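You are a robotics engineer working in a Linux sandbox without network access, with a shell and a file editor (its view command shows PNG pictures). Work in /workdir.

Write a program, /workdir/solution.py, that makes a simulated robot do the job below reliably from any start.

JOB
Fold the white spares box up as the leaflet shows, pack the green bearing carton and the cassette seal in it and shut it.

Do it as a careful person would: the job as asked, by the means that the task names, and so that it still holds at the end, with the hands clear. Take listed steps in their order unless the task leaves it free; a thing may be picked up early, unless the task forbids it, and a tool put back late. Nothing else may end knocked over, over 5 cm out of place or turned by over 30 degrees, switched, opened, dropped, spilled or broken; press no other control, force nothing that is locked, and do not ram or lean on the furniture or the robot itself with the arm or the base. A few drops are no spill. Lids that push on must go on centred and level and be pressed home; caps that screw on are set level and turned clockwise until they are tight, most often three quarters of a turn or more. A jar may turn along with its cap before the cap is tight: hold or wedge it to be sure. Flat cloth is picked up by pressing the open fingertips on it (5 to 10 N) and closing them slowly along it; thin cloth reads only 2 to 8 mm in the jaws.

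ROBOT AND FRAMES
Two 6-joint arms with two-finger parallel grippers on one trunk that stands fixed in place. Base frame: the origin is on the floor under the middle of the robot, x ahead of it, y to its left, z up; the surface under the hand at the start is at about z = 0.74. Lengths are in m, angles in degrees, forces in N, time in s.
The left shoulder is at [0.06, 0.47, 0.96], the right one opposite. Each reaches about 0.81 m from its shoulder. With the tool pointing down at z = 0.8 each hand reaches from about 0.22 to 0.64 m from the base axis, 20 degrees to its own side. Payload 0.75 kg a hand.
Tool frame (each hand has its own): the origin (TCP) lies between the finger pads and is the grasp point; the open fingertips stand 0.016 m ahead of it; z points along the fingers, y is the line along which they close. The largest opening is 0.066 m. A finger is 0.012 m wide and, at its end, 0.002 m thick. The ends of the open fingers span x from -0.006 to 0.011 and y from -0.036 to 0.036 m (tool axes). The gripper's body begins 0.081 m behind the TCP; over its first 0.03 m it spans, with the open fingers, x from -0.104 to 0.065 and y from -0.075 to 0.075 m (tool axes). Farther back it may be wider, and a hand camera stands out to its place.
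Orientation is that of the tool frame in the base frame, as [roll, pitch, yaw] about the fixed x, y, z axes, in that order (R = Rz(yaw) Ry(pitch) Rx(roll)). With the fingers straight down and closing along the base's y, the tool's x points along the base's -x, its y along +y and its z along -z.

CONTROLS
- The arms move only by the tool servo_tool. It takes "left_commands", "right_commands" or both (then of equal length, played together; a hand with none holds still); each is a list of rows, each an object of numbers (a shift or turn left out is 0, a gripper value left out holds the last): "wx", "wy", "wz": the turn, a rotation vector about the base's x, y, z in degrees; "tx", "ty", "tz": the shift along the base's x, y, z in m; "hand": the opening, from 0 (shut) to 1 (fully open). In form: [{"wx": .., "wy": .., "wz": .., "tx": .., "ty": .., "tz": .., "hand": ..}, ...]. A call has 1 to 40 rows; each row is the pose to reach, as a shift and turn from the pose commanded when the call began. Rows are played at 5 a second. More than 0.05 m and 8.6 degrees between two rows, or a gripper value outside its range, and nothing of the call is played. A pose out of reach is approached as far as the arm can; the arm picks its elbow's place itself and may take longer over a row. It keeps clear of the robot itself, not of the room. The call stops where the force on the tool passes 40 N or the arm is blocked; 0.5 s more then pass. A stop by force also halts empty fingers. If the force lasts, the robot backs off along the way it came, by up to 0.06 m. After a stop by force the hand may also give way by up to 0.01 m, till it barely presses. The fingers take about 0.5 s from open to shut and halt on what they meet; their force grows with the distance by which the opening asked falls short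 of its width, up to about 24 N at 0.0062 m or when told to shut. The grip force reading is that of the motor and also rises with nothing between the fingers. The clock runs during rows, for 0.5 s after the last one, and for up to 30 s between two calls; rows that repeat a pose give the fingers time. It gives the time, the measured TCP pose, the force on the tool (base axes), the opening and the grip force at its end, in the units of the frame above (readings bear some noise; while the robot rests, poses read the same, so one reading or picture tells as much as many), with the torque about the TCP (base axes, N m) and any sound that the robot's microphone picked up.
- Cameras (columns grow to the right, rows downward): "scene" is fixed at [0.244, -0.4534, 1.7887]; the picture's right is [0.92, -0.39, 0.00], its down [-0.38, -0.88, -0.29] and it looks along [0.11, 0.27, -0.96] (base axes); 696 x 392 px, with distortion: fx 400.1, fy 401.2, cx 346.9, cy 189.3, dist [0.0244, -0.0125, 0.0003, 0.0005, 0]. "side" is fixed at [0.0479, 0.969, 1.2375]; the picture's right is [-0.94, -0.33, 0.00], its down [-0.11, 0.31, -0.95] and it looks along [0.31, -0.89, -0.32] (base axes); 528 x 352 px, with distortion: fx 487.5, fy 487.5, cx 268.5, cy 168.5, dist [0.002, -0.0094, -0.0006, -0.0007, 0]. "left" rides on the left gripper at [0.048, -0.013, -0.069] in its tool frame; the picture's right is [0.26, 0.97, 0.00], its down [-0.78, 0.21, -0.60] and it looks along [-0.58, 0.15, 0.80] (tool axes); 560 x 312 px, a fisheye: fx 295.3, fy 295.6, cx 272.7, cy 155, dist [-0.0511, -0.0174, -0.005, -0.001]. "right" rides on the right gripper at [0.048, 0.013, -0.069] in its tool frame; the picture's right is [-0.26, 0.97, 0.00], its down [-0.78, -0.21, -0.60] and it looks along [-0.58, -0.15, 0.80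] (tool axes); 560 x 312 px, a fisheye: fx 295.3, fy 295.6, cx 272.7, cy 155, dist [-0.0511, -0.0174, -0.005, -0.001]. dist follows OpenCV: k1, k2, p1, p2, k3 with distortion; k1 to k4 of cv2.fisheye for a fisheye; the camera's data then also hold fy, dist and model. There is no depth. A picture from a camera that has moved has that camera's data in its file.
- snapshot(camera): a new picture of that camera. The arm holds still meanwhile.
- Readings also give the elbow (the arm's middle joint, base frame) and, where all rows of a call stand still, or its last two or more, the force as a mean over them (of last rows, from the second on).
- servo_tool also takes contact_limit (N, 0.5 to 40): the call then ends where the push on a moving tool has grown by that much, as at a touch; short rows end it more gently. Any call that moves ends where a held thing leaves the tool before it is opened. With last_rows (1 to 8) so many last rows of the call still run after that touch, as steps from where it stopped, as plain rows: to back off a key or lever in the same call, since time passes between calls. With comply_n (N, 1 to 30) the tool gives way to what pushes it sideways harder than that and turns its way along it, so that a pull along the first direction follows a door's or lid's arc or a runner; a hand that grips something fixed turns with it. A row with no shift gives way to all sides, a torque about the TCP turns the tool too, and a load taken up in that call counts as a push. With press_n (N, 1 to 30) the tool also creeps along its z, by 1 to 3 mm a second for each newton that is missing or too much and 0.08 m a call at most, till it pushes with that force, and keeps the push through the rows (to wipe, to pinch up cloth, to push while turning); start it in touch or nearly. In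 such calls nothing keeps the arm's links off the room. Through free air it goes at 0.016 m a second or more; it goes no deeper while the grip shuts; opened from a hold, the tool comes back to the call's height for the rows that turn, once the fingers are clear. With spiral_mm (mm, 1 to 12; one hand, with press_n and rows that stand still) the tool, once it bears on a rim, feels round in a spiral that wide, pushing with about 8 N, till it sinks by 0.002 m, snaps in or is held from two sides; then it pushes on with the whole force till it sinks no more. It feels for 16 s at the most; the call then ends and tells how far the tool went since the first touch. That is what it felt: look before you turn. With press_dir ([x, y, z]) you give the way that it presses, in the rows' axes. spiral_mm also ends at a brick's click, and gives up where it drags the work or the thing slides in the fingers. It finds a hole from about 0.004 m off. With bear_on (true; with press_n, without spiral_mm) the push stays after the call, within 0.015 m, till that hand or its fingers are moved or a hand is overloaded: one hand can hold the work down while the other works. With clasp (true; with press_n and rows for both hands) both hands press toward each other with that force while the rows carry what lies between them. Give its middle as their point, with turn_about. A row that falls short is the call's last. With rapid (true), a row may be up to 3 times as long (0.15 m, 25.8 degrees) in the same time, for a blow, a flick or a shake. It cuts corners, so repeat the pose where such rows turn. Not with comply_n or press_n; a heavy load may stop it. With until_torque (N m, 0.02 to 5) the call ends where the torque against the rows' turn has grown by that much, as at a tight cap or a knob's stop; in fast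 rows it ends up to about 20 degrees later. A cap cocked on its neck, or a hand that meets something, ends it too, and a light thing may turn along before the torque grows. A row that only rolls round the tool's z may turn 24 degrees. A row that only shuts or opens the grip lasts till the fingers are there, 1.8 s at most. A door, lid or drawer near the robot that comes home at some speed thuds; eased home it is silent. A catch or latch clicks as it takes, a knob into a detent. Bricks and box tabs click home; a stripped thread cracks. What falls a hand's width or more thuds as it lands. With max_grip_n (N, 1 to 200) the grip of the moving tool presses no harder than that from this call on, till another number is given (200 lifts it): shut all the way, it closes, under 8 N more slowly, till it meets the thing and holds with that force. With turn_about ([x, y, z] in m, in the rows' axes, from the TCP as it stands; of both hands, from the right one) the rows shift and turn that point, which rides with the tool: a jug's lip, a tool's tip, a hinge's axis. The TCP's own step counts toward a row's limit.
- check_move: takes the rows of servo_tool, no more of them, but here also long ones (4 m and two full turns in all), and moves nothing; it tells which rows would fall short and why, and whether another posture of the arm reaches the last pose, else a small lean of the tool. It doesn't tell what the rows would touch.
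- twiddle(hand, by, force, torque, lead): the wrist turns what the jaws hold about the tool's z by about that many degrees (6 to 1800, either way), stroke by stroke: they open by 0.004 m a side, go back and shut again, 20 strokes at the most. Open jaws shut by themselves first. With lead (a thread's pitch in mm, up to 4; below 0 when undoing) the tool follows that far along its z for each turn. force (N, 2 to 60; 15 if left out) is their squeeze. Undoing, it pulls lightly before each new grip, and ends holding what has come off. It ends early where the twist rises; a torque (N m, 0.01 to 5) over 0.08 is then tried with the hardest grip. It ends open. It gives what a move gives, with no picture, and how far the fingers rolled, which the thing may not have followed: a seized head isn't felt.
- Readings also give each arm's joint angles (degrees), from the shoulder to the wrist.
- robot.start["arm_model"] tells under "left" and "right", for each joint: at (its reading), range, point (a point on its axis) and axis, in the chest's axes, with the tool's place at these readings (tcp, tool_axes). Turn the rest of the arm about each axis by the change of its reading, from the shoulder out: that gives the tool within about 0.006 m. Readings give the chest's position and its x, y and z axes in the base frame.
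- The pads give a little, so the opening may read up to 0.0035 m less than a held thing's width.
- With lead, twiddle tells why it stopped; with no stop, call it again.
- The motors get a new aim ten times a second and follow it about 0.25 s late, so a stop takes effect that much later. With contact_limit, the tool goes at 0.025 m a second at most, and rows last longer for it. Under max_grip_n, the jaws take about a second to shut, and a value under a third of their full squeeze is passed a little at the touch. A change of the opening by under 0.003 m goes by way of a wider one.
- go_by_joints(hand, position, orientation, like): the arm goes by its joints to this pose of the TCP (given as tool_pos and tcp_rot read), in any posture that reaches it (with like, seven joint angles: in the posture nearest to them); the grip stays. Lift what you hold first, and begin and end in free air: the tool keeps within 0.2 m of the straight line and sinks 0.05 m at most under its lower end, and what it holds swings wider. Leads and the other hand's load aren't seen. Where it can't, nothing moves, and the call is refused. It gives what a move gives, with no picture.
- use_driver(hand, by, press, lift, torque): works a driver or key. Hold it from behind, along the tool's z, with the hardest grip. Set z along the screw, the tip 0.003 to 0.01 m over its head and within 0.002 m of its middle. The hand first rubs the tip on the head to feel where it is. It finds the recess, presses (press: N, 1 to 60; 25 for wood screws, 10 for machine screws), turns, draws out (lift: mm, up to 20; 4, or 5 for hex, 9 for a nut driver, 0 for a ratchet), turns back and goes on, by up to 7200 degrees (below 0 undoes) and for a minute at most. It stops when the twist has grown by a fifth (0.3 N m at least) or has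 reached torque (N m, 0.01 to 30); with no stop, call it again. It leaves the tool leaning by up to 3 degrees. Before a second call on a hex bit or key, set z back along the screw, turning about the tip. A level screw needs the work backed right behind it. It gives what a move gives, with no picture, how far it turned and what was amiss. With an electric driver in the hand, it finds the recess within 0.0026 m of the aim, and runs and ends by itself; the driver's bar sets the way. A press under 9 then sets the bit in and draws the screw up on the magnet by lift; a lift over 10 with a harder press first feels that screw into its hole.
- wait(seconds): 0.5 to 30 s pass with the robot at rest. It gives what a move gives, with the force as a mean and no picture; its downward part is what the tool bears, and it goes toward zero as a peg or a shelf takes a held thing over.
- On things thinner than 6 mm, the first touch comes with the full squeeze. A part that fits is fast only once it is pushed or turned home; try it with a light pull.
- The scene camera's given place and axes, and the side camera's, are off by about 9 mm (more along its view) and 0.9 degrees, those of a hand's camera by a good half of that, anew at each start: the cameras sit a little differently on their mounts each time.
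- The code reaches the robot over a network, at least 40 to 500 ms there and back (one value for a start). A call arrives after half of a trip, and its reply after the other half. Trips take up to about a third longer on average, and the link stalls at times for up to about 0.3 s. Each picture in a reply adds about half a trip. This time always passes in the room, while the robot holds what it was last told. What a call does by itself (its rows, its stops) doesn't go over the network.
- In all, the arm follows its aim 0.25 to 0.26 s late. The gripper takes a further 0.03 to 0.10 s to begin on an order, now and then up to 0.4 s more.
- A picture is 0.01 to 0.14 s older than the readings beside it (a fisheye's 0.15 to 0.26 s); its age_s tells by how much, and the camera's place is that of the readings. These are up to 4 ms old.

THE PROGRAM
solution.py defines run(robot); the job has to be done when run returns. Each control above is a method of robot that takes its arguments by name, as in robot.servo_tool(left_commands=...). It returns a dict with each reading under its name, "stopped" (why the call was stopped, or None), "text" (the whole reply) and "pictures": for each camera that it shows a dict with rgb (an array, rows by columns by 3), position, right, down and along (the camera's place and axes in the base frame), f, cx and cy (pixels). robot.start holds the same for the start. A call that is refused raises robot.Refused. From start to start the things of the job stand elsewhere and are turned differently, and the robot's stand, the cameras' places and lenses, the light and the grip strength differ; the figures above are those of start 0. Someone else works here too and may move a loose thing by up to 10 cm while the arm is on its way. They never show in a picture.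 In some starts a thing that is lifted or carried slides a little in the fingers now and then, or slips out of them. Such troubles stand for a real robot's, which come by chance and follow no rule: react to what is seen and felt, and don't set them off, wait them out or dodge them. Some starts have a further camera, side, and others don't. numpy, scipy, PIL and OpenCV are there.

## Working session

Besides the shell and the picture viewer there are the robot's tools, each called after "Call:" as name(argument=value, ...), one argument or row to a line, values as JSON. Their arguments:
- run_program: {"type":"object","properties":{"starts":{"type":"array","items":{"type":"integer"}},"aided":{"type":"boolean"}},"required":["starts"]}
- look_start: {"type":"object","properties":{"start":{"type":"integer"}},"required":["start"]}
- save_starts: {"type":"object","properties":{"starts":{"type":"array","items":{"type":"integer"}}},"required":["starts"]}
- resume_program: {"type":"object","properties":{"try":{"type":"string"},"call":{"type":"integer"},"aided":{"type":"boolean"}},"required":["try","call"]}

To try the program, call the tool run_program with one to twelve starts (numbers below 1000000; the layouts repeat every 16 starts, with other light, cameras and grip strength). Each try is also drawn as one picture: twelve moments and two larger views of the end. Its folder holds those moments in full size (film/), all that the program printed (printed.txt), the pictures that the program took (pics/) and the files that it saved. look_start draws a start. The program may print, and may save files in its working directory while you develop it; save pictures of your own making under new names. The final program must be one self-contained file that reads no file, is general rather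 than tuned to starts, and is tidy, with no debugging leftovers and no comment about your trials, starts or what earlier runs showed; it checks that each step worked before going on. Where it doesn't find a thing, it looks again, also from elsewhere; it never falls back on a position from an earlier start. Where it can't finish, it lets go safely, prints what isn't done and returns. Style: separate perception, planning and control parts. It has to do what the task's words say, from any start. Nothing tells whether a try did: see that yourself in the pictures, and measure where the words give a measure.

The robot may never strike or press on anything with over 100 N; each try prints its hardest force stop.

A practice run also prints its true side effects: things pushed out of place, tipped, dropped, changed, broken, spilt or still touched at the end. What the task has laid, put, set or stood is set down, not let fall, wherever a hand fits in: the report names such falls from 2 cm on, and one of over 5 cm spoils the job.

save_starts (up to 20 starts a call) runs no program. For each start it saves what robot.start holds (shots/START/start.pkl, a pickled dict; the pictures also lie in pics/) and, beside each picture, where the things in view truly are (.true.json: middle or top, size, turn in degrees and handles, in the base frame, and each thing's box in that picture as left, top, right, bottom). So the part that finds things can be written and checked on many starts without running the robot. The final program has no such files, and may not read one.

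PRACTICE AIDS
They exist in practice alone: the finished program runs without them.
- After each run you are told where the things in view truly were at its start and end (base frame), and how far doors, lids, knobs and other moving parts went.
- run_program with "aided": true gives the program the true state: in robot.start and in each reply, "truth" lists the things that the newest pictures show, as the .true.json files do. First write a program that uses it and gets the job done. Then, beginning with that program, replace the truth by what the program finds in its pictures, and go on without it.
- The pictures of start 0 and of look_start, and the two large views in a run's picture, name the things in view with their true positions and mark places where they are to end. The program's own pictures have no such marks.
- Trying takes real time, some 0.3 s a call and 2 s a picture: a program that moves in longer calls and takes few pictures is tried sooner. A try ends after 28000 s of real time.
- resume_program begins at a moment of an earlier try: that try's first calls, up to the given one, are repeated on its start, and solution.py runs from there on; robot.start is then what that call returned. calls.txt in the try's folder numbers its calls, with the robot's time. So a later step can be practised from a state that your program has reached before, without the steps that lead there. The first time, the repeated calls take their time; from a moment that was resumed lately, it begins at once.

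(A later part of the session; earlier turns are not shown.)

```bash
cd /workdir; cat dev/a_geom.py dev/b_box.py
```

```text
"""Fold the white spares box, pack the bearing carton and the cassette seal, and shut the box."""
from itertools import product

import cv2
import numpy as np
from scipy.ndimage import gaussian_filter, map_coordinates
from scipy.spatial.transform import Rotation

# ======================================================================================
# Geometry: frames, the arms, the hands and the cameras
# ======================================================================================

HANDS = ("left", "right")
EX, EY, EZ = np.eye(3)
TABLE_Z = 0.740
TIP_AHEAD = 0.016
FULL_OPEN = 0.066


class GiveUp(Exception):
    """The job cannot be carried on."""


def unit(v):
    v = np.asarray(v, float)
    return v / np.linalg.norm(v, axis=-1, keepdims=True)


def from_rotvec(w):
    return Rotation.from_rotvec(w, degrees=True).as_matrix()


def to_rotvec(R):
    return Rotation.from_matrix(R).as_rotvec(degrees=True)


def turn(axis, degrees):
    return from_rotvec(unit(axis) * degrees)


def rot_y(degrees):
    c, s = np.cos(np.radians(degrees)), np.sin(np.radians(degrees))
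    return np.array([[c, 0, s], [0, 1, 0], [-s, 0, c]])


def rot_z(degrees):
    c, s = np.cos(np.radians(degrees)), np.sin(np.radians(degrees))
    return np.array([[c, -s, 0], [s, c, 0], [0, 0, 1]])


def wrap(degrees):
    return (degrees + 180) % 360 - 180


def nearest_rotation(M):
    U, _, V = np.linalg.svd(M)
    return U @ V


def pointing(yaw, tilt=0.0, toward=0.0):
    """Fingers down, turned by `yaw`, then leant by `tilt` so that they point to the bearing `toward`."""
    return rot_z(toward) @ rot_y(-tilt) @ rot_z(yaw - toward) @ rot_y(180)


class Kinematics:
    """An arm with a ball wrist. Angles: bearing, upper arm from upright, elbow bend, roll, pitch, roll."""

    def __init__(self, model, chest):
        point = np.array(model["point"]) + chest
        self.shoulder = point[1]
        self.upper = np.linalg.norm(point[3] - point[1])
        self.fore = np.linalg.norm(point[5] - point[3])
        self.hand = np.linalg.norm(np.array(model["tcp"]) + chest - point[5])

    def forward(self, q):
        """TCP, tool axes, and a point and the direction of each joint's axis."""
        R1 = rot_z(q[0])
        R3 = R1 @ rot_y(q[1] + q[2])
        R4 = R3 @ rot_z(q[3])
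        R = R4 @ rot_y(q[4]) @ rot_z(q[5])
        elbow = self.shoulder + R1 @ rot_y(q[1])[:, 2] * self.upper
        wrist = elbow + R3[:, 2] * self.fore
        points = np.array([self.shoulder, self.shoulder, elbow, wrist, wrist, wrist])
        axes = np.array([EZ, R1[:, 1], R1[:, 1], R3[:, 2], R4[:, 1], R[:, 2]])
        return wrist + R[:, 2] * self.hand, R, points, axes

    def inverse(self, tcp, R):
        d = tcp - R[:, 2] * self.hand - self.shoulder
        cosine = (d @ d - self.upper ** 2 - self.fore ** 2) / (2 * self.upper * self.fore)
        bend = np.arccos(np.clip(cosine, -1, 1))
        upper = np.arctan2(np.hypot(d[0], d[1]), d[2]) - np.arctan2(
            self.fore * np.sin(bend), self.upper + self.fore * np.cos(bend))
        q = np.degrees([np.arctan2(d[1], d[0]), upper, bend])
        W = (rot_z(q[0]) @ rot_y(q[1] + q[2])).T @ R
        return np.r_[q, np.degrees([np.arctan2(W[1, 2], W[0, 2]), np.arccos(np.clip(W[2, 2], -1, 1)),
                                    np.arctan2(W[2, 1], -W[2, 0])])]

    @staticmethod
    def margin(q):
        """Degrees left to the nearest joint limit or singular posture."""
        return min(77 - q[1], q[2] - 18, 155 - q[2], 150 - abs(q[3]), q[4] - 12, 121 - q[4], 168 - abs(q[5]))

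    def levers(self, q):
        """Lever of the hand's weight about each joint."""
        _, R, points, axes = self.forward(q)
        return -np.cross(axes, points[4] + 0.08 * R[:, 2] - points)[:, 2]


def camera_mount(hand):
    """Place and axes of a hand's camera in its tool frame."""
    s = -1 if hand == "left" else 1
    right, along = unit([-0.26 * s, 0.97, 0]), unit([-0.58, -0.15 * s, 0.80])
    return np.array([0.048, 0.013 * s, -0.069]), nearest_rotation(np.c_[right, np.cross(along, right), along])


def finger_hull(side, width):
    """Corners of one finger in the tool frame."""
    sections = [(16, -4.8, 4.8, 0, 2), (-40, -25, 22, 5, 24), (-60, -27, 26, 2, 25), (-81, -27, 26, 2, 25)]
    return np.array([(x, side * (500 * width + y), z) for z, x0, x1, y0, y1 in sections
                     for x in (x0, x1) for y in (y0, y1)]) / 1000


def finger_points(depth):
    """Corners of the shut fingers' last `depth`, in the tool's axes, from the point between their tips."""
    hulls = [finger_hull(side, 0.0) for side in (-1, 1)]
    rings = [hull[:4] + (hull[4:8] - hull[:4]) * u for hull in hulls for u in (0, depth / 0.056)]
    return np.vstack(rings) - TIP_AHEAD * EZ


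def hand_balls(hand, width):
    """Balls (x, y, z, radius) in the tool frame that cover the hand."""
    balls = [(0, s * (500 * width + y), z, r) for s in (-1, 1)
             for y, z, r in ((1, 12, 6), (3, 2, 10), (7, -12, 15), (12, -32, 22), (14, -60, 26))]
    balls += [(x, y, -96, 22) for x in (-14, 14) for y in (-58, -29, 0, 29, 58)]
    balls += [(0, 0, z, 36) for z in (-125, -160, -195)]
    balls += [(-97, 0, -112, 33), (-55, 0, -132, 24), (54, -13 if hand == "left" else 13, -78, 17)]
    return np.array(balls, float) / 1000


class Camera:
    """A picture with its lens and its place."""

    def __init__(self, picture):
        self.rgb = np.asarray(picture["rgb"])
        self.place = np.array(picture["position"], float)
        self.axes = nearest_rotation(np.c_[picture["right"], picture["down"], picture["along"]])
        self.focal = np.array([picture["f"], picture.get("fy", picture["f"])], float)
        self.centre = np.array([picture["cx"], picture["cy"]], float)
        self.dist = np.array(picture.get("dist", [0] * 5), float)
        self.fisheye = picture.get("model") == "fisheye"

    def project(self, points):
        X, k = (np.asarray(points) - self.place) @ self.axes, self.dist
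        if self.fisheye:
            r = np.hypot(X[..., 0], X[..., 1]) + 1e-12
            angle = np.arctan2(r, X[..., 2])
            a2 = np.minimum(angle, 1.3) ** 2
            bent = angle * (1 + a2 * (k[0] + a2 * (k[1] + a2 * (k[2] + a2 * k[3]))))
            return X[..., :2] * (bent / r)[..., None] * self.focal + self.centre
        x, y = (X[..., i] / np.maximum(X[..., 2], 1e-3) for i in (0, 1))
        r2 = np.minimum(x * x + y * y, 2)
        gain = 1 + r2 * (k[0] + r2 * (k[1] + r2 * k[4]))
        return np.stack([x * gain + 2 * k[2] * x * y + k[3] * (r2 + 2 * x * x),
                         y * gain + k[2] * (r2 + 2 * y * y) + 2 * k[3] * x * y], -1) * self.focal + self.centre

    def rays(self, pixels):
        """Unit directions, in the base frame, of an (n, 2) array of pixels."""
        K = np.array([[self.focal[0], 0, self.centre[0]], [0, self.focal[1], self.centre[1]], [0, 0, 1]])
        undistort = cv2.fisheye.undistortPoints if self.fisheye else cv2.undistortPoints
        flat = undistort(np.ascontiguousarray(pixels, float).reshape(-1, 1, 2), K, self.dist).reshape(-1, 2)
        return unit(np.c_[flat, np.ones(len(flat))]) @ self.axes.T

    def on_plane(self, pixels, z):
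        d = self.rays(pixels)
        return self.place + d * ((z - self.place[2]) / d[:, 2])[:, None]

    def normals(self, points, tangents, outward):
        """Pixels of edge points, and the unit normals of those edges in the picture."""
        pixels = self.project(points)
        along = self.project(points + 1e-3 * tangents) - pixels
        normal = unit(np.c_[-along[:, 1], along[:, 0]] + 1e-12)
        side = ((self.project(points + 1e-3 * outward) - pixels) * normal).sum(1)
        return pixels, normal * np.where(side < 0, -1, 1)[:, None]

    def gradient(self, points, normal):
        """How far a pixel moves along `normal` for each metre that its point moves."""
        pixels = self.project(points)
        return np.stack([((self.project(points + 1e-4 * e) - pixels) * normal).sum(1) for e in np.eye(3)], 1) / 1e-4


# ======================================================================================
# The box: panels and creases. Box frame: origin in the middle of the floor panel, x to the far
# side wall, y to the double front wall, z up from the middle of the card.
# ======================================================================================

CARD = 0.0027


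class Panel:
    """A convex piece of the blank (mm), hinged to its parent along the first side of its outline."""

    def __init__(self, parent, pivot, axis, outline):
        self.parent = parent
        self.pivot = np.array([*pivot, 0.0]) / 1000
        self.axis = np.array([*axis, 0.0])
        self.outline = np.c_[np.array(outline) / 1000, np.zeros(len(outline))]
        self.sides = np.roll(self.outline, -1, 0) - self.outline
        normals = unit(np.cross(self.sides, EZ))
        self.normals = normals * np.sign(((self.outline - self.outline.mean(0)) * normals).sum(1))[:, None]
        self.limits = (self.normals * self.outline).sum(1)


def make_panels():
    def band(parent, y0, y1, half0, half1, sense):
        return Panel(parent, (0, y0), (sense, 0), [(-half0, y0), (half0, y0), (half1, y1), (-half1, y1)])

    panels = {"floor": band(None, -101.5, 101.5, 96.5, 96.5, 1),
              "front": band("floor", 101.5, 152, 97, 97, 1),
              "rim": band("front", 152, 158, 94, 94, 1),
              "inner": band("rim", 158, 205.5, 94, 91.5, 1),
              "back": band("floor", -101.5, -152, 96.5, 96.5, -1),
              "lid": band("back", -152, -344, 92, 92, -1),
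              "flap": band("lid", -344, -387, 86, 76, -1)}
    for s, side in ((1, "far"), (-1, "near")):
        def mirrored(points):
            return [(s * x, y) for x, y in points]
        panels[side] = Panel("floor", (s * 96.5, 0), (0, -s),
                             mirrored([(96.5, -98), (96.5, 98), (146.5, 98), (146.5, -98)]))
        for e, end in ((1, "front"), (-1, "back")):
            ear = [(99.5, 98), (144.5, 98), (144.5, 135), (135, 157), (99.5, 157)]
            panels[f"{side} {end} ear"] = Panel(side, (0, e * 98), (e, 0), mirrored([(x, e * y) for x, y in ear]))
        wing = [(92, -338), (92, -160), (103, -163), (114, -171), (125, -186), (134, -206), (134, -323)]
        panels[f"{side} wing"] = Panel("lid", (s * 92, 0), (0, -s), mirrored(wing))
    return panels


PANELS = make_panels()
CREASES = [name for name in PANELS if name != "floor"]


def panel_frames(angles, R=np.eye(3), t=np.zeros(3)):
    """For each panel the rotation and shift that take it from the flat blank to its folded place."""
    frames = {"floor": (R, t)}
    for name in CREASES:
        panel = PANELS[name]
        R0, t0 = frames[panel.parent]
        fold = turn(panel.axis, angles.get(name, 0.0))
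        frames[name] = (R0 @ fold, t0 + R0 @ (panel.pivot - fold @ panel.pivot))
    return frames


def first_hit(frames, origin, directions):
    """Distance along each ray to the nearest panel (inf where there is none), and that panel's number."""
    nearest, which = np.full(len(directions), np.inf), np.full(len(directions), -1)
    for number, (name, (R, t)) in enumerate(frames.items()):
        o, d = (origin - t) @ R, directions @ R
        reach = -o[2] / np.where(np.abs(d[:, 2]) < 1e-9, 1e-9, d[:, 2])
        spot = o + d * reach[:, None]
        hit = (reach > 0) & (reach < nearest) & (spot @ PANELS[name].normals.T <= PANELS[name].limits).all(1)
        nearest[hit], which[hit] = reach[hit], number
    return nearest, which


def make_features():
    """Points on the blank's cut edges, creases and slots: panel, kind, place, direction, outward normal."""
    rows = []

    def add(name, kind, start, side, normal):
        length = np.linalg.norm(side)
        for u in np.arange(0.004, length - 0.002, 0.005):
            rows.append((name, kind, start + side * u / length, side / length, normal))

    for name in CREASES:
        panel = PANELS[name]
        for i, (start, side, normal) in enumerate(zip(panel.outline, panel.sides, panel.normals)):
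            carries_child = i == 2 and name in ("front", "rim", "back") or name == "lid" or (
                name in ("far", "near") and i != 2)
            if i == 0 or not carries_child:
                add(name, "crease" if i == 0 else "cut", start, side, normal)
    for s in (-1, 1):
        add("floor", "slot", np.array([s * 0.035, 0.094, 0]), EX * s * 0.036, EY)
    names, kinds, points, tangents, normals = map(np.array, zip(*rows))
    tabs = (names == "inner") & (normals[:, 1] > 0.9) & (np.abs(np.abs(points[:, 0]) - 0.053) < 0.017)
    points[tabs, 1] += 0.0025
    return names, kinds, points, tangents, normals


F_PANEL, F_KIND, F_POINT, F_TANGENT, F_NORMAL = make_features()


def carried_by(crease):
    """Names of the panels that turn with a crease."""
    names = [crease]
    for name in CREASES:
        if PANELS[name].parent in names:
            names.append(name)
    return names


F_MOVED_BY = {name: np.isin(F_PANEL, carried_by(name)) for name in CREASES}
```

```bash
cd /workdir; cat dev/c_percept.py
```

```text
# ======================================================================================
# Perception: one filter holds the box's place and folds, and the errors of arms and cameras
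# ======================================================================================

RAD = np.pi / 180


def profiles(image, pixels, normal, offsets):
    spots = pixels[:, None] + normal[:, None] * offsets[None, :, None]
    return map_coordinates(image, [spots[..., 1], spots[..., 0]], order=1, mode="constant", cval=np.nan)


def peaks(score, offsets):
    """Offset and height of the best inner peak in each row; height 0 where there is none."""
    with np.errstate(invalid="ignore"):
        inner = (score[:, 1:-1] >= score[:, :-2]) & (score[:, 1:-1] >= score[:, 2:])
    k = np.where(inner, score[:, 1:-1], 0).argmax(1)
    row = np.arange(len(score))
    a, b, c = (np.nan_to_num(score[row, k + i]) for i in range(3))
    fine = np.clip((a - c) / (2 * (a - 2 * b + c) - 1e-9), -0.5, 0.5)
    return offsets[k + 1] + fine * (offsets[1] - offsets[0]), np.where(inner[row, k], b, 0)


class Tracker:
    """An iterated Kalman filter on picture edges. Lengths in m, angles in degrees."""

    def __init__(self, arms):
        self.arms = arms
        blocks = [("box", [1, 1, 3e-4, 0.05, 0.05, 90]), ("scene", [0.008] * 2 + [0.012] + [0.7] * 3),
                  ("scene jitter", [3e-4] * 3 + [0.01] * 3)] + [(name, [0.3]) for name in CREASES]
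        for hand in HANDS:
            blocks += [(hand + " joints", [0.8, 0.8, 0.8, 2.5, 2.5, 2.5]), (hand + " tool", [0.002] * 3),
                       (hand + " mount", [0.005] * 3 + [0.4] * 3), (hand + " local", [0.0012] * 3 + [0.2] * 3)]
        ends = np.cumsum([len(sigma) for _, sigma in blocks])
        self.at = {name: np.arange(end - len(sigma), end) for (name, sigma), end in zip(blocks, ends)}
        self.sigma = np.concatenate([sigma for _, sigma in blocks])
        self.x, self.P = np.zeros(ends[-1]), np.diag(self.sigma ** 2)
        self.x[2] = TABLE_Z + CARD / 2
        self.seen_from = {hand: (np.zeros(3), np.eye(3)) for hand in HANDS}

    def __getitem__(self, name):
        return self.x[self.at[name]]

    def angle(self, crease):
        return float(self[crease][0])

    def spread(self, name):
        return np.sqrt(np.diag(self.P)[self.at[name]])

    def forget(self, index, value, sigma):
        self.x[index] = value
        self.P[index, :] = self.P[:, index] = 0
        self.P[index, index] = np.square(sigma)

    def expect(self, crease, angle, sigma):
        self.forget(self.at[crease], angle, sigma)

    def loosen(self, shift, twist):
        """The box may have slid."""
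        self.P[[0, 1, 5], [0, 1, 5]] += np.square([shift, shift, twist])

    def moved_to(self, place, shift, twist):
        self.x[[0, 1, 5]] = place
        self.loosen(shift, twist)

    def box_frame(self):
        x = self["box"]
        return from_rotvec([x[3], x[4], 0]) @ rot_z(x[5]), x[:3]

    def frames(self, **changed):
        return panel_frames({**{name: self.angle(name) for name in CREASES}, **changed}, *self.box_frame())

    # ---- arms and cameras

    def kinship(self, hand, tcp, R):
        """How much of the error found in the hand's last picture holds at this pose."""
        tcp0, R0 = self.seen_from[hand]
        return np.exp(-np.linalg.norm(tcp - tcp0) / 0.25 - np.linalg.norm(R - R0) / 2.5)

    def tool_pose(self, hand, q):
        tcp, R, _, _ = self.arms[hand].kin.forward(q + self[hand + " joints"])
        local = self[hand + " local"] * self.kinship(hand, *self.arms[hand].kin.forward(q)[:2])
        return tcp + R @ self[hand + " tool"] + local[:3], from_rotvec(local[3:]) @ R

    def tip_pose(self, hand, q):
        tcp, R = self.tool_pose(hand, q)
        return tcp + R[:, 2] * TIP_AHEAD, R

    def joints_for(self, hand, tip, R):
        kin, local = self.arms[hand].kin, np.zeros(6)
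        for _ in range(2):
            plain = from_rotvec(-local[3:]) @ R
            tcp = tip - R[:, 2] * TIP_AHEAD - local[:3] - plain @ self[hand + " tool"]
            q = kin.inverse(tcp, plain) - self[hand + " joints"]
            local = self[hand + " local"] * self.kinship(hand, *kin.forward(q)[:2])
        return q

    def take_in(self, name, picture):
        """Make a camera of a new picture, and renew the part of its error that is not lasting."""
        camera = Camera(picture)
        camera.name, camera.given = name, (camera.place, camera.axes)
        camera.light = gaussian_filter(np.log(camera.rgb.mean(2) + 6), 0.7)
        if name == "scene":
            index, keep = self.at["scene jitter"], 0.0
        else:
            place, axes = camera_mount(name)
            R = camera.axes @ axes.T
            tcp = camera.place - R @ place
            camera.q, camera.width = self.arms[name].kin.inverse(tcp, R), self.arms[name].width
            index, keep = self.at[name + " local"], 0.97 * self.kinship(name, tcp, R)
            self.seen_from[name] = (tcp, R)
        self.x[index] *= keep
        self.P[index, :] *= keep
        self.P[:, index] *= keep
        self.P[index, index] += (1 - keep ** 2) * self.sigma[index] ** 2
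        self.place(camera)
        return camera

    def place(self, camera):
        """Put a camera where the filter has it; return how its shift and turn follow from the state."""
        A = np.zeros((6, len(self.x)))
        if camera.name == "scene":
            error = self["scene"] + self["scene jitter"]
            camera.place, camera.axes = camera.given[0] + error[:3], from_rotvec(error[3:]) @ camera.given[1]
            A[:, self.at["scene"]] = A[:, self.at["scene jitter"]] = np.diag([1, 1, 1, RAD, RAD, RAD])
            return A
        hand = camera.name
        (tcp, R), (place, axes), mount = self.tool_pose(hand, camera.q), camera_mount(hand), self[hand + " mount"]
        camera.place, camera.axes = tcp + R @ (place + mount[:3]), R @ from_rotvec(mount[3:]) @ axes
        _, _, points, directions = self.arms[hand].kin.forward(camera.q + self[hand + " joints"])
        A[:, self.at[hand + " joints"]] = RAD * np.c_[np.cross(directions, camera.place - points), directions].T
        A[:3, self.at[hand + " tool"]] = A[:3, self.at[hand + " mount"][:3]] = R
        A[3:, self.at[hand + " mount"][3:]] = RAD * R
        A[:3, self.at[hand + " local"][:3]] = np.eye(3)
        A[:, self.at[hand + " local"][3:]] = RAD * np.c_[np.cross(np.eye(3), camera.place - tcp), np.eye(3)].T
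        return A

    def hidden(self, camera):
        """Mask of what the robot covers in a picture, and of a fisheye's dark rim."""
        mask = np.zeros(camera.rgb.shape[:2], np.uint8)
        for hand, arm in self.arms.items():
            if hand == camera.name:
                tcp, R = self.tool_pose(hand, camera.q)
                for side in (-1, 1):
                    hull = finger_hull(side, camera.width)
                    for k in (0, 4, 8):
                        cloud = hull[k:k + 8, None] + (hull[k:k + 8] - hull[k:k + 8, None]) * 0.5
                        pixels = camera.project(tcp + cloud.reshape(-1, 3) @ R.T)
                        cv2.fillConvexPoly(mask, cv2.convexHull(np.clip(pixels, -2e3, 2e3).astype(np.int32)), 1)
                continue
            tcp, R = self.tool_pose(hand, arm.q)
            joints = arm.kin.forward(arm.q + self[hand + " joints"])[2]
            balls = hand_balls(hand, arm.width)
            balls = [(tcp + R @ b[:3], b[3] + 0.002) for b in balls] + [
                (a + (b - a) * u, 0.04 + 0.03 * near_elbow) for a, b in (joints[1:3], joints[[3, 2]])
                for u, near_elbow in zip(np.linspace(0, 1, 13), np.linspace(0, 1, 13) ** 2)]
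            for centre, radius in balls:
                sight = centre - camera.place
                if unit(sight) @ camera.axes[:, 2] > 0.3 and np.linalg.norm(sight) > 1.2 * radius:
                    u = unit(np.cross(sight, camera.axes[:, 1]))
                    a = np.linspace(0, 2 * np.pi, 12)[:, None]
                    ring = centre + radius * (np.cos(a) * u + np.sin(a) * np.cross(unit(sight), u))
                    cv2.fillConvexPoly(mask, cv2.convexHull(camera.project(ring).astype(np.int32)), 1)
        if camera.fisheye:
            v, u = np.indices(mask.shape)
            mask[np.hypot(u - camera.centre[0], v - camera.centre[1]) > 0.9 * camera.focal[0]] = 1
        return cv2.dilate(mask, np.ones((5, 5) if camera.fisheye else (3, 3), np.uint8)) > 0

    # ---- fitting

    def fit(self, measure, reaches):
        """Update the state by `measure(reach)`, which gives pixel errors, their slopes and their weights."""
        x0, information = self.x.copy(), np.linalg.inv(self.P)
        for reach in reaches:
            error, H, weight = measure(reach)
            scale, step = max(0.6, reach / 4), np.zeros(len(x0))
            for _ in range(4):
                w = weight / (1 + ((error - H @ step) / scale) ** 2) ** 1.5 / (2 * scale) ** 2
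                total = information + H.T @ (H * w[:, None])
                step = np.linalg.solve(total, H.T @ (w * error) - information @ (self.x - x0))
            self.x += step
        self.P = np.linalg.inv(total)
        return np.abs(error - H @ step) < 1.2

    def fit_fingers(self, camera):
        """Find where the hand's camera sits by the outline of the open fingers; return the share that fits."""
        hand, rows = camera.name, []
        for s in (-1, 1):
            for a, b, n in (((4.8, -0.3, 16), (-4.8, -0.3, 16), 6), ((-4.8, -0.3, 16), (-15.6, 2.7, -14), 14),
                            ((4.8, 1.9, 16), (10.9, 14.9, -14), 14)):
                a, b, inside = (np.array([x, s * (500 * camera.width + y), z]) / 1000 for x, y, z in (a, b, (0, 5, 0)))
                rows += [(a + (b - a) * u, unit(b - a), unit(a + (b - a) * u - inside))
                         for u in (np.arange(n) + 1.2) / (n + 1.4)]
        edge = [np.array(column) for column in zip(*rows)]

        def outline():
            self.place(camera)
            tcp, R = self.tool_pose(hand, camera.q)
            points = tcp + edge[0] @ R.T
            return (R, points, *camera.normals(points, edge[1] @ R.T, edge[2] @ R.T))

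        def measure(reach):
            R, points, pixels, normal = outline()
            offsets = np.arange(-reach - 1.5, reach + 1.6, 0.5)
            light = np.exp(profiles(camera.light, pixels, normal, offsets))
            error, height = peaks((light[:, 4:] - light[:, :-4]) / light[:, :-4] ** 0.5, offsets[2:-2])
            slope, H = -camera.gradient(points, normal), np.zeros((len(points), len(self.x)))
            H[:, self.at[hand + " mount"]] = np.c_[slope @ R, RAD * np.cross(points - camera.place, slope) @ R]
            return error, H, 1.0 * (height > 1.5)

        _, _, pixels, normal = outline()
        shifts = np.mgrid[-40:41:2, -40:41:2].reshape(2, -1).T
        dark = np.minimum(camera.light, np.percentile(camera.light, 8) + 0.9)
        spots = [(pixels + k * normal + shifts[:, None]).round().astype(int) for k in (5, -5)]
        outer, inner = (dark[s[..., 1].clip(0, len(dark) - 1), s[..., 0]] for s in spots)
        shift = shifts[(outer - inner).sum(1).argmax()]
        x0, information = self.x.copy(), np.linalg.inv(self.P)
        index = self.at[hand + " mount"][:3]
        slide = -(camera.axes[:, :2] @ (shift / camera.focal) * 0.095) @ self.tool_pose(hand, camera.q)[1]
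        self.x[index] += slide
        self.P[index, index] += 0.004 ** 2
        share = self.fit(measure, (12, 8, 5, 3, 2)).mean()
        if share < 0.6:
            self.x, self.P = x0, np.linalg.inv(information)
        return share

    def features(self, camera, frames, chosen):
        """The chosen feature points as a picture shows them, and the kind of mark each should make."""
        index = np.nonzero(chosen)[0]
        number = np.array([list(frames).index(name) for name in F_PANEL[index]])
        Rs, ts = (np.array([frame[i] for frame in frames.values()])[number] for i in (0, 1))
        points, tangents, outward = (np.einsum("nij,nj->ni", Rs, a[index]) for a in (F_POINT, F_TANGENT, F_NORMAL))
        points, face = points + ts, Rs[:, :, 2]
        parent = np.array([frames[PANELS[name].parent or name][0][:, 2] for name in F_PANEL[index]])
        flat = (F_KIND[index] != "cut") & ((face * parent).sum(1) > 0.985)
        bent = (F_KIND[index] == "crease") & ~flat
        sight = unit(points - camera.place)
        near_face = face * -np.sign((face * sight).sum(1))[:, None]
        outward[bent] = unit(-face[bent] - parent[bent] + 0.2 * outward[bent])
        points += np.where(bent[:, None], outward, near_face) * CARD / 2
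        pixels, normal = camera.normals(points, tangents, outward)
        height, width = camera.light.shape
        seen = (pixels > 3).all(1) & (pixels < [width - 4, height - 4]).all(1) & (sight @ camera.axes[:, 2] > 0.4)
        reach, hit = first_hit(frames, camera.place, sight)
        seen &= (reach > np.linalg.norm(points - camera.place, axis=1) - 0.006) | (hit == number)
        seen &= np.abs((face * sight).sum(1)) > 0.15
        margin = np.clip(0.003 * camera.focal[0] / np.linalg.norm(points - camera.place, axis=1), 2.5, 8)[:, None]
        safe = np.where(seen[:, None], pixels, camera.centre)
        behind = first_hit(frames, camera.place, camera.rays(safe + margin * normal))[0]
        gap = behind - np.linalg.norm(points - camera.place, axis=1)
        mark = np.where(flat, "line", np.where(np.isinf(behind), "outline", "shade"))
        slit = (mark == "shade") & ~bent & (gap < 0.008)
        seen &= ~slit & ~(bent & (mark == "shade"))
        return index[seen], points[seen], pixels[seen], normal[seen], mark[seen]

    @staticmethod
    def strength(light, mark):
        """How well each spot of a profile (half-pixel steps) shows its mark; 6 samples are lost at each end."""
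        fall = light[:, 4:-8] - light[:, 8:-4] + 0 * (light[:, :-12] + light[:, 12:])
        groove = np.minimum(light[:, :-12], light[:, 12:]) - light[:, 6:-6]
        return np.where((mark == "line")[:, None], 4 * groove,
                        np.where((mark == "outline")[:, None], fall, 1.5 * np.abs(fall)))

    def fit_box(self, camera, reach, without=()):
        """Fit the box to a picture; return how many points agree and their share of those that should."""
        light = np.where(self.hidden(camera), np.nan, camera.light)
        chosen = ~np.isin(F_PANEL, [name for crease in without for name in carried_by(crease)])

        def measure(reach):
            A, frames = self.place(camera), self.frames()
            index, points, pixels, normal, mark = self.features(camera, frames, chosen)
            offsets = np.arange(-reach - 3.5, reach + 3.6, 0.5)
            score = self.strength(profiles(light, pixels, normal, offsets), mark)
            error, height = peaks(score * np.exp(-0.5 * (offsets[6:-6] / reach) ** 2), offsets[6:-6])
            slope = camera.gradient(points, normal)
            H = -np.c_[slope, np.cross(points - camera.place, slope)] @ A
            H[:, :6] += np.c_[slope, RAD * np.cross(points - self["box"][:3], slope)]
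            for name in CREASES:
                R, t = frames[name]
                lever = np.cross(points - R @ PANELS[name].pivot - t, slope) @ (R @ PANELS[name].axis)
                H[:, self.at[name][0]] = RAD * lever * F_MOVED_BY[name][index]
            weight = np.clip(height / 0.12 - 0.4, 0, 1) * np.where(mark == "outline", 1, 0.5 if reach < 9 else 0)
            clear = ~np.isnan(score[:, len(offsets) // 2 - 6])
            camera.marks = index[clear], pixels[clear], mark[clear], weight[clear]
            return error[clear], H[clear], weight[clear]

        reaches = [r for r in (45, 35, 26, 20, 15, 11, 8, 6, 4.5) if r <= reach] + [3, 3]
        agree = self.fit(measure, reaches) & (camera.marks[3] > 0)
        camera.agree = agree
        self.place(camera)
        outline = camera.marks[2] == "outline"
        return int(agree.sum()), agree[outline].sum() / max(1, outline.sum())

    def find_blank(self, camera):
        """Search the table in the scene picture for the flat blank, and start the box's state there."""
        cell, z = 0.004, TABLE_Z + CARD
        xs, ys = np.arange(0.0, 0.95, cell), np.arange(-0.95, 0.65, cell)
        grid = np.stack([*np.meshgrid(xs, ys, indexing="ij"), np.full((len(xs), len(ys)), z)], -1)
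        pixels = camera.project(grid)
        top = map_coordinates(np.where(self.hidden(camera), np.nan, camera.light), [pixels[..., 1], pixels[..., 0]],
                              order=1, cval=np.nan)
        white = np.nanpercentile(top, 96)
        top = np.nan_to_num(np.clip((top - white + 0.45) / 0.2, -1, 1)).astype(np.float32)
        best = (-np.inf,)
        for yaw in np.arange(-180, 180, 3):
            shape = np.zeros((221, 221), np.uint8)
            for panel in PANELS.values():
                corners = (panel.outline @ rot_z(yaw).T)[:, 1::-1] / cell + 110
                cv2.fillConvexPoly(shape, corners.round().astype(np.int32), 1)
            ring = cv2.dilate(shape, np.ones((11, 11), np.uint8)) - shape
            score = cv2.filter2D(top, -1, (0.5 * shape - ring).astype(np.float32), borderType=cv2.BORDER_CONSTANT)
            i, j = np.unravel_index(score.argmax(), score.shape)
            best = max(best, (score[i, j] / (0.5 * shape.sum() + ring.sum()), xs[i], ys[j], yaw))
        self.forget([0, 1, 5], best[1:], [0.1, 0.1, 20])
        return best[0]
```

```bash
cd /workdir; cat dev/d_control.py dev/e_plan.py; cat dev/fake.py dev/tools.py dev/build.py
```

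```text
# ======================================================================================
# Control: fingertip paths, with the joints' sag and friction made up for
# ======================================================================================

ROW_TIME = 0.2
SAG = np.array([0, 2.2, 1.8, 6.0, 2.5, 0])
FRICTION = np.array([0.15, 0.0, 0.25, 0.1, 0.2, 0.15])
LOAD_FRICTION = np.array([0, 1.8, 1.1, 3.0, 2.0, 0])
STIFFNESS = np.array([43, 265, 227, 10, 37, 10])


class Way:
    """A waypoint: the point between the fingertips, the tool's axes, the opening and the force that
    the tips are to exert (None: as before)."""

    def __init__(self, tip=None, R=None, width=None, push=None):
        self.tip, self.R, self.width, self.push = tip, R, width, push


class Arm:
    """What one arm reads, what it is meant to do, and what it was told in order to do so."""

    adrift = False

    def __init__(self, hand, start):
        self.hand = hand
        self.kin = Kinematics(start["arm_model"][hand], np.array(start["chest position"]))
        self.read(start)
        self.bias, self.lag = np.zeros(6), np.zeros(6)
        self.aim_width = self.width
        self.anchor()

    def read(self, reply):
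        R = Rotation.from_euler("xyz", reply[self.hand + "_tcp_rot"], degrees=True).as_matrix()
        self.q = self.kin.inverse(np.array(reply[self.hand + "_tool_pos"]), R)
        self.width = reply[self.hand + "_width"]
        self.force = np.array(reply[self.hand + "_force"])

    def anchor(self):
        """Take the measured posture as the aim."""
        self.aim, self.lag, self.push, self.adrift = self.q.copy(), np.zeros(6), np.zeros(3), True
        self.told = self.kin.forward(self.command_for(self.q, self.lag, self.push))[:2]

    def command_for(self, q, lag, push):
        levers = self.kin.levers(q)
        tcp, R, points, axes = self.kin.forward(q)
        bend = np.degrees(np.cross(axes, tcp + R[:, 2] * TIP_AHEAD - points) @ push / STIFFNESS)
        return q + bend - SAG * levers + lag * (FRICTION + LOAD_FRICTION * np.abs(levers)) - self.bias


class Motion:
    """Plays fingertip paths, given in the true frame that the tracker has worked out."""

    def __init__(self, robot, arms, tracker):
        self.robot, self.arms, self.tracker = robot, arms, tracker
        self.reply = robot.start

    def call(self, name, **arguments):
        self.reply = getattr(self.robot, name)(**arguments)
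        if "left_tool_pos" in self.reply:
            for arm in self.arms.values():
                arm.read(self.reply)
        return self.reply

    def pose(self, hand):
        """Where the fingertips are."""
        return self.tracker.tip_pose(hand, self.arms[hand].q)

    def aim(self, hand):
        """Where the fingertips are meant to be."""
        return self.tracker.tip_pose(hand, self.arms[hand].aim)

    def rows_of(self, hand, ways, speed, spin, each=None):
        """Cut a path into steps of one row's time."""
        (tip, R), width, push, steps = self.aim(hand), self.arms[hand].aim_width, self.arms[hand].push, []
        for way in ways:
            shift = np.zeros(3) if way.tip is None else np.asarray(way.tip) - tip
            swing = np.zeros(3) if way.R is None else to_rotvec(way.R @ R.T)
            grow = 0 if way.width is None else way.width - width
            load = np.zeros(3) if way.push is None else np.asarray(way.push) - push
            seconds = each or max(np.linalg.norm(shift) / speed, np.linalg.norm(swing) / spin,
                                  np.linalg.norm(load) / 15, 0.01)
            count = int(np.ceil(seconds / ROW_TIME))
            steps += [(tip + shift * u, from_rotvec(swing * u) @ R, width + grow * u, push + load * u)
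                      for u in np.arange(1, count + 1) / count]
            tip, R, width, push = steps[-1]
        return steps

    def move(self, speed=0.12, spin=28, free=(), options=None, **paths):
        """Play the hands' paths together. Hands named in `free` end in free air, so their error is learnt."""
        return self.play({hand: self.rows_of(hand, ways, speed, spin) for hand, ways in paths.items()}, free, options)

    def together(self, seconds, **paths):
        """Play paths of equally many waypoints in step with each other."""
        return self.play({hand: self.rows_of(hand, ways, None, None, seconds / len(ways)) for hand, ways in paths.items()})

    def play(self, steps, free=(), options=None):
        count = max(map(len, steps.values()))
        plans, before = {}, {hand: self.arms[hand].q.copy() for hand in steps}
        for hand, rows in steps.items():
            arm, plans[hand] = self.arms[hand], []
            lag, last = arm.lag, arm.q if hand in free else arm.aim
            for tip, R, width, push in rows + rows[-1:] * (count - len(rows)):
                q = self.tracker.joints_for(hand, tip, R)
                if arm.kin.margin(q) < -4:
                    raise GiveUp(f"the {hand} hand cannot reach {np.round(tip, 3)}")
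                lag, last = np.clip(lag + (q - last) / 0.12, -1, 1), q
                plans[hand].append((q, lag, width, push, arm.kin.forward(arm.command_for(q, lag, push))[:2]))
        if not self.send(plans, options or {}):
            return False
        for hand in free:
            arm = self.arms[hand]
            error = arm.q - arm.aim
            stuck_short = (np.abs(arm.q - before[hand]) < 0.1) & (error * arm.lag > 0)
            arm.bias += error if arm.adrift else np.where(stuck_short, 0, np.clip(0.8 * error, -0.6, 0.6))
            arm.adrift = False
        return True

    def send(self, plans, options):
        """Send the planned rows, 40 a call, halving any step that is too long for one row."""
        hands, rows = list(plans), []
        last = {hand: self.arms[hand].told for hand in hands}
        for entries in zip(*plans.values()):
            entries = dict(zip(hands, entries))
            gaps = {h: (e[4][0] - last[h][0], to_rotvec(e[4][1] @ last[h][1].T)) for h, e in entries.items()}
            parts = int(max(max(np.linalg.norm(d) / 0.049, np.linalg.norm(w) / 8.4) for d, w in gaps.values())) + 1
            rows += [{h: (*entries[h][:4], (last[h][0] + d * u, from_rotvec(w * u) @ last[h][1]))
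                      for h, (d, w) in gaps.items()} for u in np.arange(1, parts + 1) / parts]
            last = {hand: entries[hand][4] for hand in hands}
        for first in range(0, len(rows), 40):
            batch, commands = rows[first:first + 40], {}
            for hand in hands:
                p0, R0 = self.arms[hand].told
                commands[hand + "_commands"] = [
                    dict(zip(("tx", "ty", "tz", "wx", "wy", "wz", "hand"),
                             map(float, (*(p - p0), *to_rotvec(R @ R0.T), np.clip(width / FULL_OPEN, 0, 1)))))
                    for _, _, width, _, (p, R) in (row[hand] for row in batch)]
            reply = self.call("servo_tool", **commands, **options)
            for hand in hands:
                arm = self.arms[hand]
                arm.aim, arm.lag, arm.aim_width, arm.push, arm.told = batch[-1][hand]
            if reply["stopped"] or "out of reach" in reply["text"]:
                for hand in hands:
                    self.arms[hand].anchor()
                return False
        return True

    def settle(self, tolerance=0.0012, tries=4, **targets):
        """Correct hands in free air until their fingertips are at the target points."""
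        for _ in range(tries):
            off = [hand for hand, tip in targets.items() if np.linalg.norm(self.pose(hand)[0] - tip) > tolerance]
            if not off:
                return
            self.move(free=off, **{hand: [Way(targets[hand])] for hand in off})

    def go(self, speed=0.15, tolerance=None, **paths):
        """Move through free air, and settle at the end if a tolerance is given."""
        done = self.move(speed=speed, spin=35, free=list(paths), **paths)
        if done and tolerance:
            self.settle(tolerance, **{hand: self.aim(hand)[0] for hand in paths})
        return done


# ======================================================================================
# Planning: postures and free paths for the hands
# ======================================================================================

# Boxes (lowest and highest corner) that the arms keep out of: the robot's beam, the leaflet, the tote.
KEEP_OUT = np.array([[(-1, -1, 0), (0.185, 1, 0.88)], [(0.66, -0.55, 0), (1, 0.1, 0.79)],
                     [(0.69, -0.55, 0), (1, 0.1, 0.88)], [(0.72, -0.55, 0), (1, 0.1, 1.02)],
                     [(0.27, 0.385, 0), (0.85, 0.85, 0.88)]])
FINGER_BALLS = np.array([0, 1, 2, 5, 6, 7])


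def bearing_of(v):
    return np.degrees(np.arctan2(v[1], v[0]))


def lowest_corner(R, width=0.0):
    """From the point between the fingertips to the fingertips' lowest corner."""
    corners = np.array([(x, y, 0) for x in (-0.0048, 0.0048) for y in (-width / 2 - 0.002, width / 2 + 0.002)]) @ R.T
    return corners[corners[:, 2] < corners[:, 2].min() + 3e-4].mean(0)


class Planner:
    """Finds postures and paths with room to spare. The frame of work is the box's (mm, z up from the table)."""

    def __init__(self, arms, tracker):
        self.arms, self.tracker = arms, tracker

    def at(self, x, y, z):
        box = self.tracker["box"]
        return np.array([box[0], box[1], TABLE_Z]) + self.axes() @ np.array([x, y, z]) / 1000

    def axes(self):
        return rot_z(self.tracker["box"][5])

    def local(self, point):
        return (point - self.at(0, 0, 0)) @ self.axes() * 1000

    def lean(self, yaw, tilt=0.0, toward=0.0, sideways=0.0):
        """Tool axes in the box's frame, rolled by `sideways` about the level line along `toward`."""
        return self.axes() @ turn(rot_z(toward) @ EX, sideways) @ pointing(yaw, tilt, toward)

    def hinge(self, crease, **angles):
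        """A point on a crease and the direction about which it folds."""
        R, t = self.tracker.frames(**angles)[crease]
        return R @ PANELS[crease].pivot + t, R @ PANELS[crease].axis

    def joints(self, hand, way):
        return self.tracker.joints_for(hand, way.tip, way.R)

    def balls(self, hand, q, width):
        """Balls (x, y, z, radius) that cover the hand and the forearm."""
        tcp, R = self.tracker.tool_pose(hand, q)
        elbow, wrist = self.arms[hand].kin.forward(q + self.tracker[hand + " joints"])[2][2:4]
        balls, u = hand_balls(hand, width), np.linspace(0, 1, 7)[:, None]
        return np.r_[np.c_[tcp + balls[:, :3] @ R.T, balls[:, 3]], np.c_[wrist + (elbow - wrist) * u, 0.04 + 0.02 * u]]

    def other_balls(self, hand, way=None):
        other = HANDS[hand == "left"]
        if way is None:
            return self.balls(other, self.arms[other].q, self.arms[other].width)
        return self.balls(other, self.joints(other, way), way.width)

    def room(self, hand, q, width, other, frames, touching=False):
        """Least clearance (mm) or joint margin (degrees) of a posture. Touching fingers do not count."""
        margin = Kinematics.margin(q)
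        if margin < 0:
            return margin - 50
        balls = self.balls(hand, q, width)
        gaps = [(np.linalg.norm(balls[:, None, :3] - other[:, :3], axis=2) - balls[:, 3:] - other[:, 3]).min() - 0.012]
        outside = np.maximum(KEEP_OUT[:, 0] - balls[:, None, :3], balls[:, None, :3] - KEEP_OUT[:, 1])
        gaps.append((np.linalg.norm(np.maximum(outside, 0), axis=2) - balls[:, 3:]).min())
        if touching:
            balls = np.delete(balls, FINGER_BALLS, 0)
        gaps.append((balls[:, 2] - balls[:, 3]).min() - TABLE_Z)
        for name, (R, t) in frames.items():
            spots = (balls[:, :3] - t) @ R
            beside = np.maximum((spots @ PANELS[name].normals.T - PANELS[name].limits).max(1), 0)
            gaps.append((np.hypot(beside, spots[:, 2]) - balls[:, 3]).min() - CARD / 2)
        return min(margin, 1000 * min(gaps))

    def choose(self, hand, options, others=(None,), enough=12):
        """Of options (cost, key, [(way, frames), ...]), the key of the one with most room for its cost."""
        other = np.vstack([self.other_balls(hand, way) for way in others])
        best = (-np.inf, None, -np.inf)
        for cost, key, path in sorted(options, key=lambda option: option[0]):
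            room, last = enough, None
            for way, frames in path:
                if room - cost <= best[0]:
                    break
                q = self.joints(hand, way)
                jump = last is not None and np.abs(q - last).max() > 150
                room, last = -99 if jump else min(room, self.room(hand, q, way.width, other, frames, True)), q
            if room - cost > best[0]:
                best = (room - cost, key, room)
        self.least_room = best[2]
        if best[2] < -6:
            raise GiveUp(f"the {hand} hand finds no posture with enough room")
        return best[1]

    def pin(self, hand, spots, others=(None,), states=None):
        """A posture for shut fingers pressing down on one of the spots, the first ones by choice."""
        states, options = states or [self.tracker.frames()], []
        for number, spot in enumerate(spots):
            away = bearing_of(spot - self.arms[hand].kin.shoulder)
            for tilt in (0, 12, 22, 30, 37, 43):
                for swerve in (0, -25, 25, -50, 50) if tilt else (0,):
                    for yaw in range(-120, 121, 30):
                        R = pointing(away + yaw, tilt, away + swerve)
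                        way = Way(spot - lowest_corner(R), R, 0.0)
                        cost = number + tilt / 15 + abs(yaw) / 150 + abs(swerve) / 60
                        options.append((cost, way, [(way, frames) for frames in states]))
        return self.choose(hand, options, others)

    def route(self, hand, goal):
        """Waypoints through free air to `goal`, along straight lines in the joints."""
        arm, other, frames = self.arms[hand], self.other_balls(hand), self.tracker.frames()
        width = max(arm.width, goal.width)
        start, end = arm.aim, self.joints(hand, goal)
        needed = [min(14, self.room(hand, q, width, other, frames) - 1) for q in (start, end)]

        def line(q0, q1):
            count = int(np.abs((q1 - q0) * [1, 1, 1, 0.4, 0.6, 0.3]).max() / 2.5) + 1
            return [q0 + (q1 - q0) * u for u in np.arange(1, count + 1) / count]

        def raised(q, height):
            tip, R = self.tracker.tip_pose(hand, q)
            return self.tracker.joints_for(hand, tip + height * EZ, R)

        def spare(q):
            need = min(14, *(n + 0.5 * np.abs(q - e)[:3].max() for n, e in zip(needed, (start, end))))
            return self.room(hand, q, width, other, frames) - need

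        random, best = np.random.default_rng(0), (-np.inf, None)
        plans = [[]] + [[raised(start, h), raised(end, h)] for h in (0.03, 0.07, 0.12, 0.2)]
        for _ in range(80):
            middle = (start + end) / 2 + random.normal(0, [14, 10, 12, 15, 15, 15]) - [0, 14, 4, 0, 0, 0]
            plans.append([raised(start, random.uniform(0, 0.08)), middle, raised(end, random.uniform(0, 0.08))])
        for corners in plans:
            corners = [start, *corners, end]
            path, least = [q for q0, q1 in zip(corners, corners[1:]) for q in line(q0, q1)], np.inf
            for q in path:
                least = min(least, spare(q))
                if least <= best[0]:
                    break
            best = max(best, (least, path), key=lambda entry: entry[0])
            if least >= 0:
                break
        if best[0] < -12:
            raise GiveUp(f"the {hand} hand finds no free path")
        return [Way(*self.tracker.tip_pose(hand, q), goal.width) for q in best[1]]

    def park(self, hand):
        s = 1 if hand == "left" else -1
        return Way(np.array([0.27, s * 0.42 - 0.13 * (s < 0), 0.99]), pointing(-20 * s), FULL_OPEN)

    def view(self, hand, target, yaw, distance):
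        """A posture from which the hand's camera sees `target`, as steeply as the arm allows."""
        place, axes = camera_mount(hand)
        sight = unit(axes @ [0, -0.2, 1])
        other, frames = self.other_balls(hand), self.tracker.frames()
        for tilt in range(-24, 45, 3):
            R = pointing(yaw, tilt, yaw)
            way = Way(target - R @ (sight * distance + place - EZ * TIP_AHEAD), R, FULL_OPEN)
            if self.room(hand, self.joints(hand, way), FULL_OPEN, other, frames) > 8:
                return way
        return None


"""Kinematic stand-in for the robot: checks plans offline. usage: fake.py  (runs solution.py's main with a perfect robot)"""
import sys,pickle,runpy,numpy as np,os
from scipy.spatial.transform import Rotation
os.chdir('/workdir/tmp')
G={'__name__':'solx'}; import types; mod=types.ModuleType('solx'); sys.modules['solx']=mod; G=mod.__dict__
exec(compile(open('/workdir/solution.py').read(),'solution.py','exec'),G)
class Fake:
    class Refused(Exception): pass
    def __init__(s): s.start=pickle.load(open('/workdir/shots/11/start.pkl','rb')); s.rep={k:v for k,v in s.start.items() if k!='truth'}; s.rep['text']=''; s.rep['stopped']=None
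    def __getattr__(s,name):
        return lambda **k: s.rep
def call(m,name,**k):
    m.robot.n+=1; m.reply=m.robot.r.rep; return m.reply
def send(m,plans,options):
    m.robot.n+=1
    for h,p in plans.items():
        a=m.arms[h]; a.aim,a.lag,a.aim_width,a.push,a.told=p[-1]; a.q=a.aim.copy(); a.width=a.aim_width
    return True
G['Motion'].call=call; G['Motion'].send=send
G['sync']=lambda c,*a,**k:None; G['tell']=lambda *a,**k:None; G['save']=lambda *a:None
G['Cell'].note=lambda *a,**k:None
def cal(c):
    c.tracker.x[[0,1,5]]=eval(os.environ.get('BOX','[0.476,-0.253,-9]'))
    c.motion.go(**{h:[c.plan.park(h)] for h in G['HANDS']})
G['Cell'].calibrate=cal
_b=G['begin']
def begin(robot,cls,ck=None):
    c=_b(robot,cls,ck); c.motion.reply=robot.rep; return c
G['begin']=begin
G['run'](Fake())
import json,glob,os,pickle,sys
import numpy as np,cv2
sys.path.insert(0,'/workdir/dev')
from base import *
def rundir(n): return glob.glob(f'/workdir/runs/{int(n):03d}_*')[0]
def loadcam(path):
    d=json.load(open(path[:-4]+'.json')); d['rgb']=cv2.imread(path)[...,::-1].copy(); return Cam(d)
def pics(n,cam='*'): return sorted(glob.glob(rundir(n)+f'/pics/*_{cam}.png'))
def montage(ims,cols,out,scale=1,labels=None):
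    ims=[cv2.imread(i) if isinstance(i,str) else i for i in ims]
    ims=[cv2.resize(i,None,fx=scale,fy=scale,interpolation=cv2.INTER_CUBIC if scale>1 else cv2.INTER_AREA) for i in ims]
    H=max(i.shape[0] for i in ims); W=max(i.shape[1] for i in ims); rows=-(-len(ims)//cols)
    M=np.zeros((rows*H,cols*W,3),np.uint8)
    for k,i in enumerate(ims):
        y,x=k//cols*H,k%cols*W; M[y:y+i.shape[0],x:x+i.shape[1]]=i
        if labels: cv2.putText(M,str(labels[k]),(x+4,y+16),0,0.5,(0,255,255),1)
    cv2.imwrite(out,M)
if __name__=='__main__':
    n=sys.argv[1]; cam=sys.argv[2]; cols=int(sys.argv[3]); sc=float(sys.argv[4]); P=pics(n,cam)
    if len(sys.argv)>5: P=eval('P['+sys.argv[5]+']')
    montage(P,cols,'/workdir/tmp/a.png',sc,[os.path.basename(p)[:-4] for p in P])
import sys,glob
parts=sorted(glob.glob('/workdir/dev/[a-f]_*.py'))
src=''.join(open(p).read() for p in parts)
open('/workdir/dev/core.py','w').write(src)
if len(sys.argv)>1 and sys.argv[1]=='final': open('/workdir/solution.py','w').write(src.rstrip()+'\n')
elif len(sys.argv)>1: open('/workdir/solution.py','w').write(src+open('/workdir/dev/dbg.py').read()+open(sys.argv[1]).read())
```

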